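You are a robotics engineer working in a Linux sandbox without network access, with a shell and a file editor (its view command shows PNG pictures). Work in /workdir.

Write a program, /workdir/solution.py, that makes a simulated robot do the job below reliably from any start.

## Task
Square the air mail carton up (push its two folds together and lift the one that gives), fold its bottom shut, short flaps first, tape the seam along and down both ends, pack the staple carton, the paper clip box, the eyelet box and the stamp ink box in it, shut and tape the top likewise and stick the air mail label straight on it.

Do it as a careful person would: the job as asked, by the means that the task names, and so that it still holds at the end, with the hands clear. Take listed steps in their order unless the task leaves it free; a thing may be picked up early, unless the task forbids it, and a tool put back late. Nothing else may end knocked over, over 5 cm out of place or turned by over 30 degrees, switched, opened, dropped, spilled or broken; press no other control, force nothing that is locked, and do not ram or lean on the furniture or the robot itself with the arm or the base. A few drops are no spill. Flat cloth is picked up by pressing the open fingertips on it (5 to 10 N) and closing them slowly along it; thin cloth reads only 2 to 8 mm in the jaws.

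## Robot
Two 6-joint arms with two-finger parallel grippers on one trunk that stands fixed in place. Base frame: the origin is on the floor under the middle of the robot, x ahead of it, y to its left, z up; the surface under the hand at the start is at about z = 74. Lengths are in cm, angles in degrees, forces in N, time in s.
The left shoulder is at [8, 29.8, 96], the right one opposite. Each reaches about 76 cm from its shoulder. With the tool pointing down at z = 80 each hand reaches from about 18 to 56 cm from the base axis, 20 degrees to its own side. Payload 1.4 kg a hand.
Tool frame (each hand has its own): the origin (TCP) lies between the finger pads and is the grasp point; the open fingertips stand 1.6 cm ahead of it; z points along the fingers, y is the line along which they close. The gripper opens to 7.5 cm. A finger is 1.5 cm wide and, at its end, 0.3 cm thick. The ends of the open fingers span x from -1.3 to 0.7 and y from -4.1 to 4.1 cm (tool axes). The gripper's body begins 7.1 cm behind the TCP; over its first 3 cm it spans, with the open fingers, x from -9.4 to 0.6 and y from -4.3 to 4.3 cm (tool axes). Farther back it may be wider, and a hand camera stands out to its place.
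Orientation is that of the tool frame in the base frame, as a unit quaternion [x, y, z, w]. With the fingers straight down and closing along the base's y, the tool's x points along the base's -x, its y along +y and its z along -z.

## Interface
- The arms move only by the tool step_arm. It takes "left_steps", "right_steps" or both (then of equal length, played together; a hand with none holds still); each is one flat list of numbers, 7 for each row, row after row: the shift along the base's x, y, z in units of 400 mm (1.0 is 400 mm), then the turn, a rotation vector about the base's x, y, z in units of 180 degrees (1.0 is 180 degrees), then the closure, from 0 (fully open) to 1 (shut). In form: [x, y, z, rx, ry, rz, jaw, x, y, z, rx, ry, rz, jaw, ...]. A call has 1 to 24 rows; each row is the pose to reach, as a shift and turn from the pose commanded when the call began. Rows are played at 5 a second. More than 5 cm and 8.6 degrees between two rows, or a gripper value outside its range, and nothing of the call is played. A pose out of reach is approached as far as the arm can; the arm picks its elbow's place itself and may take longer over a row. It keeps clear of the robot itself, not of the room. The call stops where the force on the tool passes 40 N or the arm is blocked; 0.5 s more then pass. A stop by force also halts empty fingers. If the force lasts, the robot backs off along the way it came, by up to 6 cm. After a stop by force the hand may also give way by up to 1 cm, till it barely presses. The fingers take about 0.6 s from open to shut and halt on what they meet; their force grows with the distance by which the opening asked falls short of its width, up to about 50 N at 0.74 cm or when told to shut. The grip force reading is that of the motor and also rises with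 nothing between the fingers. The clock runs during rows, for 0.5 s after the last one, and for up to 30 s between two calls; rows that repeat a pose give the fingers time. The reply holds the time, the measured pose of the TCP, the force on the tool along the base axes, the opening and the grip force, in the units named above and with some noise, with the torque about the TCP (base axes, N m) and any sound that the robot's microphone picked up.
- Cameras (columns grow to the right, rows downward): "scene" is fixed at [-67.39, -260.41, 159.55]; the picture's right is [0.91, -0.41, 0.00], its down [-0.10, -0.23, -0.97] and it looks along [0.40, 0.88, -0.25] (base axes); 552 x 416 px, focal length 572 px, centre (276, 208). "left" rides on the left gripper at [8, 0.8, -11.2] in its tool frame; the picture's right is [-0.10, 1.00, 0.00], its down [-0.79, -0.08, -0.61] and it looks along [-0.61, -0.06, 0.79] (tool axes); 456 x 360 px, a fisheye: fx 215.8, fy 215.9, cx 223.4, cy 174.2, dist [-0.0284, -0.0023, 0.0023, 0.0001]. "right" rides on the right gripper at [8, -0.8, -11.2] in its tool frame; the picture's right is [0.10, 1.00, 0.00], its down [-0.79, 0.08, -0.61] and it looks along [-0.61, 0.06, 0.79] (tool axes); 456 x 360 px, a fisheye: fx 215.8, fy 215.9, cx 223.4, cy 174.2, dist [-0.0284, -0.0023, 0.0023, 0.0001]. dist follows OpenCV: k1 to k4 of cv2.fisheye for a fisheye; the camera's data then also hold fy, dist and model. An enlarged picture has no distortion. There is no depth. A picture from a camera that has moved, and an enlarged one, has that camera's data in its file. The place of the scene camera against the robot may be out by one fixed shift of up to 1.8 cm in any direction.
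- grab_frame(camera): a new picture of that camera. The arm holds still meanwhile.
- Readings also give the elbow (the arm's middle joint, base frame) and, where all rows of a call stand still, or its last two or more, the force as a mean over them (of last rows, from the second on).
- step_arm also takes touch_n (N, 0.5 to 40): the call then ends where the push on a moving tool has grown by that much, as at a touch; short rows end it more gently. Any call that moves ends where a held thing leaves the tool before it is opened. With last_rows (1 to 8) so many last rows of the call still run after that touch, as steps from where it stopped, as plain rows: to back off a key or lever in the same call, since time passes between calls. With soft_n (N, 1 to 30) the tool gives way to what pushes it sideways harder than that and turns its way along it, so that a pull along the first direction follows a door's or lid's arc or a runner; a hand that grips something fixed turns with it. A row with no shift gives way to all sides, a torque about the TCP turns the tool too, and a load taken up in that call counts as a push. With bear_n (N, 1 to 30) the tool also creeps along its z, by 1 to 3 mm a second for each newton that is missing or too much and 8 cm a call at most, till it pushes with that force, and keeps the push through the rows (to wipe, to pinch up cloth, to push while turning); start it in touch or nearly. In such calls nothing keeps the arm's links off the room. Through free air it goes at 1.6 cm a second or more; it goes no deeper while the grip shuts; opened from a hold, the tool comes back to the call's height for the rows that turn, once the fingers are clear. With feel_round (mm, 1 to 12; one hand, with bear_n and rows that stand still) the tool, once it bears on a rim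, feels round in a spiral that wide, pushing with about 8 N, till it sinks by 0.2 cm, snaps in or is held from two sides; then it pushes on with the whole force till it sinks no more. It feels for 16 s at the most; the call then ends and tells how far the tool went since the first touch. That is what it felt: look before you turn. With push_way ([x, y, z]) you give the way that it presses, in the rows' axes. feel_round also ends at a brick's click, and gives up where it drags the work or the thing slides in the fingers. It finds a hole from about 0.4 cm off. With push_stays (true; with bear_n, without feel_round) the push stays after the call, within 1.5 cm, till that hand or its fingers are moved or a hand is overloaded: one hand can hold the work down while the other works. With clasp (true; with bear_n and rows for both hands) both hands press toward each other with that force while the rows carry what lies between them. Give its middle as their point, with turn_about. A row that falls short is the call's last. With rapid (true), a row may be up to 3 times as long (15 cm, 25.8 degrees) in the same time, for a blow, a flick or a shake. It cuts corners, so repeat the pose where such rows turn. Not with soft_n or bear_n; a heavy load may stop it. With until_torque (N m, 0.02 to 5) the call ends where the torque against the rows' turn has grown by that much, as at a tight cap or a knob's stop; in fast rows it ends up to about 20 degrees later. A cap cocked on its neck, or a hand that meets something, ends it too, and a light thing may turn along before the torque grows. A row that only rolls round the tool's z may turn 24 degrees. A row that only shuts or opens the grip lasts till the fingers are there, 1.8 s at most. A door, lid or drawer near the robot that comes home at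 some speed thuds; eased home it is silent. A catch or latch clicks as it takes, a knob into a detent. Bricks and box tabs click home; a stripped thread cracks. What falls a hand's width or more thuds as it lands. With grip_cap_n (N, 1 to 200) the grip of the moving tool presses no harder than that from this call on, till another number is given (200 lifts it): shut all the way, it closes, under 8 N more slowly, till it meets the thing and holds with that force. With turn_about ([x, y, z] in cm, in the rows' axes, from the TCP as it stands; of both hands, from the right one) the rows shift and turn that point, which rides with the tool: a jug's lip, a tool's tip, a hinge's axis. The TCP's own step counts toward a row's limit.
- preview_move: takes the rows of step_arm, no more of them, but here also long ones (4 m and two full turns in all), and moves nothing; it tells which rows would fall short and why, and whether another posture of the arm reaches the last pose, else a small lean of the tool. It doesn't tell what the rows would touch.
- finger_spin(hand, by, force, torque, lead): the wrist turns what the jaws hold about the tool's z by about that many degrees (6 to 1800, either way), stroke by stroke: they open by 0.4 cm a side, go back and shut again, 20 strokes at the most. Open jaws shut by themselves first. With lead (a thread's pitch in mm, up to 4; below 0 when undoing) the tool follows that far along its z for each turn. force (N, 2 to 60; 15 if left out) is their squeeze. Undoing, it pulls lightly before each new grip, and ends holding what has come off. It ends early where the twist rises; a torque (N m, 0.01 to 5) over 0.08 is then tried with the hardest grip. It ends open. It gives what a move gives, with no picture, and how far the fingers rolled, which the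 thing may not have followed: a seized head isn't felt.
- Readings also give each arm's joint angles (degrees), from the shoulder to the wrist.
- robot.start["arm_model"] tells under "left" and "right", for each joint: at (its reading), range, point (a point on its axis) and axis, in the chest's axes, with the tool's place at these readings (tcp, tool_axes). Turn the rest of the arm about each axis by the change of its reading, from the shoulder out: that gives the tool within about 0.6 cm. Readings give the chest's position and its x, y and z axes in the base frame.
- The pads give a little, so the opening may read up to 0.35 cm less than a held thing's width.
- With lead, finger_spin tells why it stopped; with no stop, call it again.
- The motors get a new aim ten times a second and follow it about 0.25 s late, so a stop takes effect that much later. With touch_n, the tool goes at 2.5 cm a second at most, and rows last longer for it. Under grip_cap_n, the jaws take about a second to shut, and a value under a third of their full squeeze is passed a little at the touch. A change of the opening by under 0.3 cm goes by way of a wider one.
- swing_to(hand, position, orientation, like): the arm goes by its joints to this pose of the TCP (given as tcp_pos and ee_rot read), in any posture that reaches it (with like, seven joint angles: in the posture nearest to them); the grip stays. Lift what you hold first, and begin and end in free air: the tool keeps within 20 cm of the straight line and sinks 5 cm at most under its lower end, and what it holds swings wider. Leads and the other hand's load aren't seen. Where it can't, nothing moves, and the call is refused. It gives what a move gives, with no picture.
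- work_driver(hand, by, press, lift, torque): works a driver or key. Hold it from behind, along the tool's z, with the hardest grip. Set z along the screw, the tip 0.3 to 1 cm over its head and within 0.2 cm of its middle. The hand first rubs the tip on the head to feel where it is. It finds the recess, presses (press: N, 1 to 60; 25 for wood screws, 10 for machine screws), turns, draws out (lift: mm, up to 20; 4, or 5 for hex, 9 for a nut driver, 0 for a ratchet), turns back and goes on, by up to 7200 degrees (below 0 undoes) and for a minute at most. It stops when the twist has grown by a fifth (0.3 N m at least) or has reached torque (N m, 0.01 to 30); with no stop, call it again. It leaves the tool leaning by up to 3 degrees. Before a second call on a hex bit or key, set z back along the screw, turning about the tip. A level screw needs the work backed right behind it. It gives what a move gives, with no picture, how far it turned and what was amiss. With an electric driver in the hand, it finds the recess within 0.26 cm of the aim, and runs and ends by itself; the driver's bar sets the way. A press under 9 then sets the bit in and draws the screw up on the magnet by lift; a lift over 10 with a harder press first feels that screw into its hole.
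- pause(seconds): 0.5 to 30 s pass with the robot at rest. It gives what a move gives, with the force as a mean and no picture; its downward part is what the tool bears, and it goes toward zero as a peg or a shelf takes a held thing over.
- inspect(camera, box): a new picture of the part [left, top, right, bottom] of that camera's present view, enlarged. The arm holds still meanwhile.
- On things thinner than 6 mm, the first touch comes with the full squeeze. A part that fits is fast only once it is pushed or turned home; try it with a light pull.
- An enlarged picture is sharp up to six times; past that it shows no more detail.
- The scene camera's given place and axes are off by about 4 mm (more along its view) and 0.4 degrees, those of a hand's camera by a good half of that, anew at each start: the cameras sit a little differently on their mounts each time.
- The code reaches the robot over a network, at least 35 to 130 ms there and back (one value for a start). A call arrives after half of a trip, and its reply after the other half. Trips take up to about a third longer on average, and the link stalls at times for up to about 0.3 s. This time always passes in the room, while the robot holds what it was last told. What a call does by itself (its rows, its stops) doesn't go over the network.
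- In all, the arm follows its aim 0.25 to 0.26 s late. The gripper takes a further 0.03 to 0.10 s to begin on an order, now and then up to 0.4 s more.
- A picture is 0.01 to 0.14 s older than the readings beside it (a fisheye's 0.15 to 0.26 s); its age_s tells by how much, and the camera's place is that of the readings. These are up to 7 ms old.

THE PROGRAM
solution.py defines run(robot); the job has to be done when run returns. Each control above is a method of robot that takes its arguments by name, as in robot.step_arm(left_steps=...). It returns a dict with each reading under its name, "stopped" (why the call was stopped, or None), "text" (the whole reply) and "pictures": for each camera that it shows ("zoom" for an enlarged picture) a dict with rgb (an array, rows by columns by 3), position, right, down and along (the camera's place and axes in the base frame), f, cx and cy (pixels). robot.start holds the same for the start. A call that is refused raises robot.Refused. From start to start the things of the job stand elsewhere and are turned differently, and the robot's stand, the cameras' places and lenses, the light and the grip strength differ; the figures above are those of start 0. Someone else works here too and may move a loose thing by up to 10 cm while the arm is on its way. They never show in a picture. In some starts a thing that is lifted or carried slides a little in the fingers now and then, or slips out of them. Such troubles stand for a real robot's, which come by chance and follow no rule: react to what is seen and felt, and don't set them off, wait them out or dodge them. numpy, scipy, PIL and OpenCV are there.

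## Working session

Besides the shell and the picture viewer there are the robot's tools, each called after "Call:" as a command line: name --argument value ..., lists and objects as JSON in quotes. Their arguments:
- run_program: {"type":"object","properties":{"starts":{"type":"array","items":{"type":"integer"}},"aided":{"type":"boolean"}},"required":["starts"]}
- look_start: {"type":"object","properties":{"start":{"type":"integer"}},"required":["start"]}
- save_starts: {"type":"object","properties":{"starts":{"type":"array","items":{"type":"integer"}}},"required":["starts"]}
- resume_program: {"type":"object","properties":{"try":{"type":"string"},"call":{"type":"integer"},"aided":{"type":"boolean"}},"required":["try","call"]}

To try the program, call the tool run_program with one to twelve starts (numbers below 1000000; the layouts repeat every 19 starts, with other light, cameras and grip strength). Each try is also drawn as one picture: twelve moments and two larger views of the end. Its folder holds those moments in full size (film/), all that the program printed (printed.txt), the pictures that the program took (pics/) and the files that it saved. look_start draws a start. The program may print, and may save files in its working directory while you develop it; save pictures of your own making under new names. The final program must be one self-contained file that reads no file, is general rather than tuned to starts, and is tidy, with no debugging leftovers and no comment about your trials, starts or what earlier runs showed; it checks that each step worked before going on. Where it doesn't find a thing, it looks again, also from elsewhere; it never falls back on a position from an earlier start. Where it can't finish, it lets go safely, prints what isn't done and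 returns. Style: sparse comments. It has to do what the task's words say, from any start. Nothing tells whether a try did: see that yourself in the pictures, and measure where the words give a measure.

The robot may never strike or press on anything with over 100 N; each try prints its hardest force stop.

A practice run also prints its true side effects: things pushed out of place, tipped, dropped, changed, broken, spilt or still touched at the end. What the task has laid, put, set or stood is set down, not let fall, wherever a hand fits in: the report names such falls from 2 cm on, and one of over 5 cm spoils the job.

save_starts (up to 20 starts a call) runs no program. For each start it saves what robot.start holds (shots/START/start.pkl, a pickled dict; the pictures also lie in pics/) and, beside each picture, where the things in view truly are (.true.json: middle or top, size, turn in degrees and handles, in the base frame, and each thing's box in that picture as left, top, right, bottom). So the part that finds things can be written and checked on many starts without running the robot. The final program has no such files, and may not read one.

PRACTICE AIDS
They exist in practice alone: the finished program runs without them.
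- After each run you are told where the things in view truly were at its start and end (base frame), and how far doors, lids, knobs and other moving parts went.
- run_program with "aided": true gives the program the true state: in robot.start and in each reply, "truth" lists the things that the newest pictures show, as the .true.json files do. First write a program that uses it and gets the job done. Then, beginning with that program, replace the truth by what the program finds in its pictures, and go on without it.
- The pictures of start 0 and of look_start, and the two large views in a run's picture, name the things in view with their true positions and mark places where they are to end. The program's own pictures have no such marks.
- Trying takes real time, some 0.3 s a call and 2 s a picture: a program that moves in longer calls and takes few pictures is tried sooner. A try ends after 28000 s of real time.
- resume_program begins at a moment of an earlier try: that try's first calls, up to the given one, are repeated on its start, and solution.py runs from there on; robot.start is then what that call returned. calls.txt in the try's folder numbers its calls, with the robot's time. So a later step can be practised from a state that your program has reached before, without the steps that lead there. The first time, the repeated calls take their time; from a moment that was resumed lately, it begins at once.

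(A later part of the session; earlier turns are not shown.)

```bash
cd /workdir; ls; wc -l src/*.py dev/*.py
```

```text
__pycache__
dev
lg.sh
mk.sh
mont.py
pics
runs
shots
show.sh
solution.py
src
start0
tools_truth.py
   311 src/a_core.py
    98 src/b_things.py
   142 src/c_room.py
   264 src/d_eyes.py
   138 src/z_dev.py
    34 dev/cal1.py
    17 dev/cal2.py
    38 dev/cal3.py
    26 dev/cal4.py
    13 dev/cal5.py
    24 dev/cal6.py
     8 dev/cal7.py
     6 dev/calib_load.py
    18 dev/clasp2.py
    34 dev/clasp_search.py
    26 dev/colours.py
    21 dev/colours2.py
    14 dev/colours3.py
    17 dev/colours4.py
    25 dev/e1.py
    34 dev/e10.py
    26 dev/e11.py
    14 dev/e12.py
    32 dev/e13.py
    25 dev/e14.py
    14 dev/e15.py
    14 dev/e16.py
    34 dev/e17.py
     8 dev/e18.py
    75 dev/e19.py
    67 dev/e2.py
    25 dev/e20.py
    30 dev/e21.py
    18 dev/e22.py
    67 dev/e3.py
    50 dev/e4.py
    60 dev/e5.py
   135 dev/e6.py
   136 dev/e7.py
    19 dev/e8.py
    39 dev/e9.py
    27 dev/fake.py
    37 dev/geo.py
    33 dev/gun2.py
    19 dev/gun_geo.py
    27 dev/gun_search.py
    19 dev/kin.py
    26 dev/layouts.py
   175 dev/lib1.py
    76 dev/lib2.py
    22 dev/ov.py
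    21 dev/ov2.py
     8 dev/pack_search.py
    18 dev/spin_search.py
    44 dev/survey_design.py
    25 dev/tables.py
    19 dev/tape_search.py
  2792 total
```

```bash
cd /workdir; cat src/a_core.py src/b_things.py
```

```text
"""Erect, tape, pack, shut and label an air mail carton with two arms."""
import copy
import functools
import itertools

import cv2
import numpy as np
from scipy.linalg import block_diag
from scipy.spatial.distance import cdist
from scipy.spatial.transform import Rotation

X, Y, Z = np.eye(3)
HANDS = ("left", "right")
SIDE = {"left": 1.0, "right": -1.0}
OTHER = {"left": "right", "right": "left"}
TABLE = 74.0


class Failed(Exception):
    """A step that did not work and cannot be mended."""


def vec(*a):
    return np.array(a, float)


def unit(v):
    v = np.asarray(v, float)
    return v / np.linalg.norm(v)


def rot(axis, degrees):
    return cv2.Rodrigues(unit(axis) * np.radians(degrees))[0]


def turn(rotation_vector):
    return cv2.Rodrigues(np.radians(rotation_vector))[0]


def rotvec(R):
    return Rotation.from_matrix(R).as_rotvec(degrees=True)


def wrap(angle, period=360.0):
    return (angle + period / 2) % period - period / 2


def heading(v):
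    return np.degrees(np.arctan2(v[1], v[0]))


def flat(degrees):
    return vec(np.cos(np.radians(degrees)), np.sin(np.radians(degrees)), 0)


def frame(z, x):
    """Axes with z as given and x as near as possible to the given one."""
    z = unit(z)
    x = unit(x - z * np.dot(x, z))
    return np.column_stack([x, np.cross(z, x), z])


def down(yaw=0.0, lean=0.0):
    """Fingers down with the camera behind them; a lean lifts the tips toward the yaw."""
    return rot(Z, yaw) @ rot(Y, -lean) @ frame(-Z, -X)


class Pose:
    """A rigid placement: position p and axes R."""

    def __init__(self, p=(0, 0, 0), R=np.eye(3)):
        self.p, self.R = np.array(p, float), np.array(R, float)

    def __matmul__(self, other):
        if isinstance(other, Pose):
            return Pose(self.p + self.R @ other.p, self.R @ other.R)
        return self.p + np.asarray(other, float) @ self.R.T

    def inv(self):
        return Pose(-self.R.T @ self.p, self.R.T)

    def shifted(self, d):
        return Pose(self.p + d, self.R)

    def turned(self, axis, degrees, about=None):
        Q = rot(axis, degrees)
        about = self.p if about is None else np.asarray(about, float)
        return Pose(about + Q @ (self.p - about), Q @ self.R)

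    def toward(self, other, t):
        return Pose(self.p + t * (other.p - self.p), turn(t * rotvec(other.R @ self.R.T)) @ self.R)

    def gap(self, other):
        return np.linalg.norm(other.p - self.p), np.linalg.norm(rotvec(other.R @ self.R.T))


# ---------------------------------------------------------------- arm model

UPPER, FORE, FORE_BEND = 26.4, np.hypot(24.5, 6.0), np.degrees(np.arctan2(6.0, 24.5))
STIFFNESS = vec(80, 80, 80, 10, 10, 10)
TIP = vec(-0.2, 0, 1.6)
OPEN = 7.5
LIMITS = np.array([[-148, 148], [-88, 118], [22, 175], [-88, 88], [2, 178], [-118, 118]], float)


def joints(hand, pose):
    """The six joint angles for a tool pose, and the arm's spare length."""
    x, _, z = pose.R.T
    wrist = pose.p - 16.63 * z - 4.4 * x - vec(6, 30 * SIDE[hand], 96)
    q1 = heading(wrist)
    out, side = flat(q1), flat(q1 + 90)
    pitch = np.degrees(np.arctan2(-z[2], z @ out))
    swing = np.degrees(np.arcsin(np.clip(z @ side, -1, 1)))
    r = wrist @ out - 2 - 7.4 * np.cos(np.radians(pitch))
    h = wrist[2] + 7.4 * np.sin(np.radians(pitch))
    d = np.hypot(r, h)
    bend = np.degrees(np.arccos(np.clip((d * d - UPPER ** 2 - FORE ** 2) / (2 * UPPER * FORE), -1, 1)))
    q2 = np.degrees(np.arctan2(r, h) - np.arctan2(FORE * np.sin(np.radians(bend)),
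                                                  UPPER + FORE * np.cos(np.radians(bend))))
    q3 = bend + FORE_BEND
    q4 = wrap(pitch - (q2 + q3 - 90))
    rest = rot(Z, q1) @ rot(Y, pitch) @ rot(Z, swing) @ frame(X, -Z)
    roll = heading(rest.T @ x)
    return vec(q1, q2, q3, q4, 90 + swing, roll), UPPER + FORE - d


def chain(hand, q):
    """The tool pose at these joint angles, with each joint's place and axis."""
    base, plane = vec(6, 30 * SIDE[hand], 96), rot(Z, q[0])
    shoulder = base + 2 * plane[:, 0]
    elbow = shoulder + UPPER * (plane @ rot(Y, q[1]))[:, 2]
    knuckle = elbow + FORE * (plane @ rot(Y, q[1] + q[2] - FORE_BEND))[:, 2]
    link = plane @ rot(Y, q[1] + q[2] + q[3] - 90)
    wrist = knuckle + 7.4 * link[:, 0]
    R = link @ rot(Z, q[4] - 90) @ frame(X, -Z) @ rot(Z, q[5])
    places = np.array([base, shoulder, elbow, knuckle, wrist, wrist])
    axes = np.array([Z, plane[:, 1], plane[:, 1], plane[:, 1], link[:, 2], R[:, 2]])
    return Pose(wrist + 16.63 * R[:, 2] + 4.4 * R[:, 0], R), places, axes


def tip(point, R):
    """The tool pose that has the fingertips at the point."""
    return Pose(point - R @ TIP, R)


def margin(hand, pose):
    """How many degrees the pose keeps from the nearest joint stop or from full stretch."""
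    q, spare = joints(hand, pose)
    room = np.minimum(q - LIMITS[:, 0], LIMITS[:, 1] - q)
    room[4] -= 8
    return min(room.min(), 8 * spare)


def twist(place, axis, about):
    """The shift and turn of a point for one degree round an axis through a place."""
    return np.r_[np.radians(np.cross(axis, about - place)), axis]


class Flaws:
    """How far an arm truly is from its readings: joint offsets, its base's shift and tilt, its camera's seat."""

    SPREAD = vec(0.6, 1.0, 0.8, 2.4, 0.9, 2.4, 0.45, 0.5, 0.4, 0.3, 0.5, 0.2, 0.2, 0.25, 0.3, 0.3, 0.3)

    def __init__(self, hand, values=np.zeros(17)):
        self.hand, self.values = hand, values
        self.foot = vec(6, 30 * SIDE[hand], 96)
        usual, places, axes = chain(hand, joints(hand, Pose((38, 22 * SIDE[hand], 84), down()))[0])
        turns = [(p, a) for p, a in zip(places, axes)] + [(self.foot, X), (self.foot, Y)]
        self.made_up = np.array([twist(p, a, usual.p)[:3] for p, a in turns])
        tilt = vec(*values[9:11] + (-0.25 * SIDE[hand], -0.9), 0)
        shift = values[6:9] + (0, 0.4 * SIDE[hand], 0.15) - np.r_[values[:6], tilt[:2]] @ self.made_up
        self.base = Pose(self.foot + shift, turn(tilt)) @ Pose(-self.foot)
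        self.seat = Pose(values[11:14], turn(values[14:]))

    def offsets(self, q):
        pose, places, axes = chain(self.hand, q)
        weight = np.einsum("ij,ij->i", axes, np.cross(pose @ (-3.5, 0, -11) - places, -0.1 * Z))
        return self.values[:6] + weight * (0, 0, 0, 0.45, 1.0, 1.0) + (0, 0.7, 0, 0, 0, 0)

    def true(self, read):
        q = joints(self.hand, read)[0]
        return self.base @ chain(self.hand, q + self.offsets(q))[0]

    def levers(self, tool, camera):
        """How each of the values shifts and turns the camera."""
        _, places, axes = chain(self.hand, joints(self.hand, tool)[0])
        turns = [(p, a) for p, a in zip(places, axes)] + [(self.foot, X), (self.foot, Y)]
        turns = np.array([twist(p, a, camera.p) for p, a in turns]) - np.pad(self.made_up, ((0, 0), (0, 3)))
        return np.vstack([turns[:6], np.eye(3, 6), turns[6:], np.kron(np.eye(2), camera.R.T)]).T

    def command(self, pose, forces, trim):
        """The command under which the soft arm stands at the pose and exerts these (force, tool point) pairs.

        At a joint's stop the first pair's point keeps its place and the orientation gives way."""
        pose, point = self.base.inv() @ pose, forces[0][1]
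        q = joints(self.hand, pose)[0]
        reached, places, axes = chain(self.hand, q)
        torques = sum(np.einsum("ij,ij->i", axes, np.cross((pose @ at - places) / 100, force)) for force, at in forces)
        q = q - self.offsets(q) + np.degrees(torques / STIFFNESS) + trim
        goal = chain(self.hand, q)[0] @ point + pose @ point - reached @ point
        for _ in range(10):
            q = np.clip(q, *LIMITS.T)
            reached, places, axes = chain(self.hand, q)
            miss = goal - reached @ point
            if np.linalg.norm(miss) < 0.02:
                break
            levers = np.cross(axes, reached @ point - places) * ((q > LIMITS[:, 0]) & (q < LIMITS[:, 1]))[:, None]
            q = q + np.degrees(levers @ np.linalg.solve(levers.T @ levers + 9 * np.eye(3), miss))
        return reached


class Arms:
    """Moves both arms. A waypoint is a pose, or a pose and the force that the hand is to exert there."""

    def __init__(self, robot):
        self.robot = robot
        self.last = robot.start
        self.flaws = {h: Flaws(h) for h in HANDS}
        self.want = {h: self.pose(h) for h in HANDS}
        self.told = {h: self.read(h) for h in HANDS}
        self.trim = {h: np.zeros(6) for h in HANDS}
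        self.push = {h: np.zeros(3) for h in HANDS}
        self.point = {h: TIP for h in HANDS}
        self.load = {h: (np.zeros(3), TIP) for h in HANDS}
        self.opening = {h: OPEN for h in HANDS}

    def read(self, hand):
        return Pose(self.last[hand + "_tcp_pos"], Rotation.from_quat(self.last[hand + "_ee_rot"]).as_matrix())

    def pose(self, hand):
        return self.flaws[hand].true(self.read(hand))

    def tip(self, hand):
        return self.pose(hand) @ TIP

    def force(self, hand):
        return np.array(self.last.get(hand + "_mean force", self.last[hand + "_force"]))

    def width(self, hand):
        return self.last[hand + "_gripper_width"]

    def wait(self, seconds=0.5):
        self.last = self.robot.pause(seconds=seconds)

    def move(self, left=None, right=None, speed=20.0, spin=40.0, opening=None, hold=0, **options):
        """Go through one waypoint or a list of them a hand; returns why that was cut short, or None."""
        paths = {h: p if isinstance(p, list) else [p] for h, p in zip(HANDS, (left, right)) if p is not None}
        legs = max(len(p) for p in paths.values())
        for h, p in paths.items():
            p = [w if isinstance(w, tuple) else (w, np.zeros(3)) for w in p]
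            paths[h] = [(self.want[h], self.push[h])] + p + p[-1:] * (legs - len(p))
            asked = opening.get(h) if isinstance(opening, dict) else opening
            self.opening[h] = self.opening[h] if asked is None else asked

        def lasts(a, b):
            far, angle = a[0].gap(b[0])
            return max(far / speed, angle / spin, np.linalg.norm(b[1] - a[1]) / (3 * speed), 1e-6)

        ends = np.cumsum([0] + [max(lasts(p[i], p[i + 1]) for p in paths.values()) for i in range(legs)])
        marks = [0.0]
        for end in ends[1:]:
            if end - marks[-1] > 0.12 or end == ends[-1]:
                marks += list(np.linspace(marks[-1], end, max(int(np.ceil((end - marks[-1]) * 5 - 1e-6)), 1) + 1)[1:])
        rows, before = [], self.told
        for t in marks[1:] + marks[-1:] * hold:
            i = int(np.clip(np.searchsorted(ends, t - 1e-9) - 1, 0, legs - 1))
            share = min((t - ends[i]) / (ends[i + 1] - ends[i]), 1.0)
            row = {}
            for h, p in paths.items():
                push = p[i][1] + share * (p[i + 1][1] - p[i][1])
                row[h] = self.flaws[h].command(p[i][0].toward(p[i + 1][0], share),
                                               [(push, self.point[h]), self.load[h]], self.trim[h])
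            parts = max(int(max(np.divide(before[h].gap(row[h]), (4.9, 8.5)))) + 1 for h in row)
            rows += [{h: before[h].toward(row[h], (k + 1) / parts) for h in row} for k in range(parts)]
            before = row
        why = self._play(rows, options)
        for h, p in paths.items():
            self.want[h], self.push[h] = (self.pose(h), np.zeros(3)) if why else p[-1]
        return why

    def _play(self, rows, options):
        size = -(-len(rows) // -(-len(rows) // 24))
        for first in range(0, len(rows), size):
            part = {h: [row[h] for row in rows[first:first + size]] for h in rows[0]}
            steps = {h + "_steps": [float(v) for pose in poses for v in
                                    (*(pose.p - self.told[h].p) / 40, *rotvec(pose.R @ self.told[h].R.T) / 180,
                                     1 - self.opening[h] / OPEN)] for h, poses in part.items()}
            self.last = self.robot.step_arm(**steps, **options)
            short = [h for h in part if any(k.startswith(h + " hand out of reach") for k in self.last)]
            why = self.last["stopped"] or ("out of reach" if short else None)
            for h, poses in part.items():
                if h in short or "the measured one" in (why or ""):
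                    self.told[h] = self.read(h)
                elif why:
                    way = [a.toward(b, t) for a, b in zip([self.told[h]] + poses, poses) for t in np.linspace(0, 1, 21)]
                    self.told[h] = min(way, key=lambda p: np.dot(p.gap(self.read(h)), (1.0, 0.2)))
                else:
                    self.told[h] = poses[-1]
            if why:
                return why
        return None

    def go(self, hand, path, **options):
        return self.move(**{hand: path}, **options)

    def shift(self, hand, by, **options):
        return self.go(hand, self.want[hand].shifted(by), **options)

    def grip(self, hand, opening, **options):
        self.go(hand, (self.want[hand], self.push[hand]), opening=opening, **options)
        return self.width(hand)


# ---------------------------------------------------------------- the things, as sets of boxes

LENGTH, WIDTH, CARD, FLAP = 21.0, 14.0, 0.38, 7.1
BOXES = {"staple carton": ("green", (7.5, 4.5, 3.0)), "stamp ink box": ("purple", (8.5, 3.4, 3.4)),
         "paper clip box": ("red", (7.0, 5.0, 2.4)), "eyelet box": ("yellow", (5.5, 4.0, 2.8))}


def box(middle, size, R=np.eye(3)):
    """A box as the 3 x 4 map of the cube from -1 to 1."""
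    return np.column_stack([R * np.array(size) / 2, middle])


def drum(middle, radius, height, count):
    half = np.pi / count / 2
    return [box(middle, (2 * radius * np.cos(half), 2 * radius * np.sin(half), height), rot(Z, 180 * k / count))
            for k in range(count)]


def carton_boxes(shape):
    """x runs along the seam, z from the bottom to the top.

    Shape: the corners' angle, then the angles of the bottom and of the top flaps, long and short by turns."""
    a, b = vec(-LENGTH / 2, -WIDTH / 2, 0), vec(LENGTH / 2, -WIDTH / 2, 0)
    side = WIDTH * flat(180 - shape[0])
    corners = [a, b, b + side, a + side]
    boxes = []
    for k in range(4):
        along = corners[(k + 1) % 4] - corners[k]
        length = np.linalg.norm(along)
        along = along / length
        out, hinge = vec(along[1], -along[0], 0), 4.65 if k % 2 else 5.05
        middle = corners[k] + along * length / 2 + out * CARD / 2
        boxes.append(box(middle, (length + 0.3, CARD, 2 * hinge), np.column_stack([along, out, Z])))
        for up, angle in ((-Z, shape[1 + k]), (Z, shape[5 + k])):
            c, s = np.cos(np.radians(angle)), np.sin(np.radians(angle))
            way = c * up - s * out
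            boxes.append(box(middle + hinge * up + way * FLAP / 2, (length - 0.2, CARD, FLAP),
                             np.column_stack([along, c * out + s * up, way])))
    return boxes


def gun_boxes(_):
    """The origin is the roller's middle; x runs from the handle to it and y toward the roll."""
    return (drum((-10.65, 5.95, 0), 5.33, 4.8, 10) + [box((-4.15, 4.6, 0), (13.6, 0.1, 4.8), rot(Z, -57))]
            + drum((-10.65, 5.95, 2.42), 3.62, 0.1, 8) + [box((-23.0, 3.15, -0.25), (12.95, 1.9, 2.7))])


def poster_boxes(shape):
    """The origin is the middle of its foot; x points behind it. Shape: width, length, lean."""
    R = rot(Y, shape[2])
    return [box(R[:, 2] * shape[1] / 2, (0.3, shape[0], shape[1]), R)]


class Thing:
    """A pose, a shape that sets its boxes, each box's colour, and points whose colours tell it from other things."""

    def __init__(self, build, colours, shape=(), probes=()):
        self.build, self.colours, self.probes = build, np.array(colours), probes
        self.pose, self.shape = Pose(), np.array(shape, float)

    def at(self, pose=None, shape=None):
        thing = copy.copy(self)
        thing.pose, thing.shape = pose or self.pose, np.array(self.shape if shape is None else shape, float)
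        return thing

    def boxes(self):
        boxes = self.pose.R @ np.array(self.build(self.shape))
        boxes[:, :, 3] += self.pose.p
        return boxes

    def stepped(self, step):
        return self.at(Pose(self.pose.p + step[:3], turn(step[3:6]) @ self.pose.R), self.shape + step[6:])


def lattice(xs, ys, zs):
    return np.array(list(itertools.product(xs, ys, zs)), float)


def small_box(name):
    colour, size = BOXES[name]
    return Thing(lambda _: [box((0, 0, size[2] / 2), size)], [colour],
                 probes=[(lattice((-0.4, 0, 0.4), (-0.36, 0.36), (0.3, 0.8)) * size, [colour])])


CARTON = Thing(carton_boxes, ["card"] * 12, [90] + [0] * 8)
GUN = Thing(gun_boxes, ["orange"] * 11 + ["blue"] * 9, probes=[
    ([vec(-10.65, 5.95, 2.4) + 4.4 * flat(a) for a in range(0, 360, 60)], ["orange"]),
    ([(-10.65, 5.95, 2.4)] + [(x, 3.15, 0) for x in (-28, -26, -24, -21, -19)], ["blue"])])
LABEL = Thing(lambda _: [box((0, 0, 0), (11.4, 7.5, 0.05))], ["white"], probes=[
    (lattice((-4.2, 0, 4.2), (-2.6, 0, 2.6), (0,)), ["white"]),
    (lattice((-1, 3, 7), (-5, 5), (0,)), ["black", "table"]), (lattice((-9, -13), (-5, 5), (-7.5,)), ["black", "table"])])
FEEDER = Thing(lambda _: [box((2.6, 0, -3.6), (11.8, 12.0, 7.8))], ["black"])
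POSTER = Thing(poster_boxes, ["white"], (42, 31, 30), probes=[
    (lattice((0,), (-19, -10, 0, 10, 19), (1.5, 8, 15)) @ rot(Y, 30).T, ["white", "card"]),
    (lattice((0,), (-12, -4, 4, 12), (6, 16, 24)) @ rot(Y, 30).T, ["card"]),
    (np.vstack([lattice((-2.5,), (-18, -6, 6, 18), (0,)), lattice((0,), (-24, 24), (0,))]), ["table"])])
```

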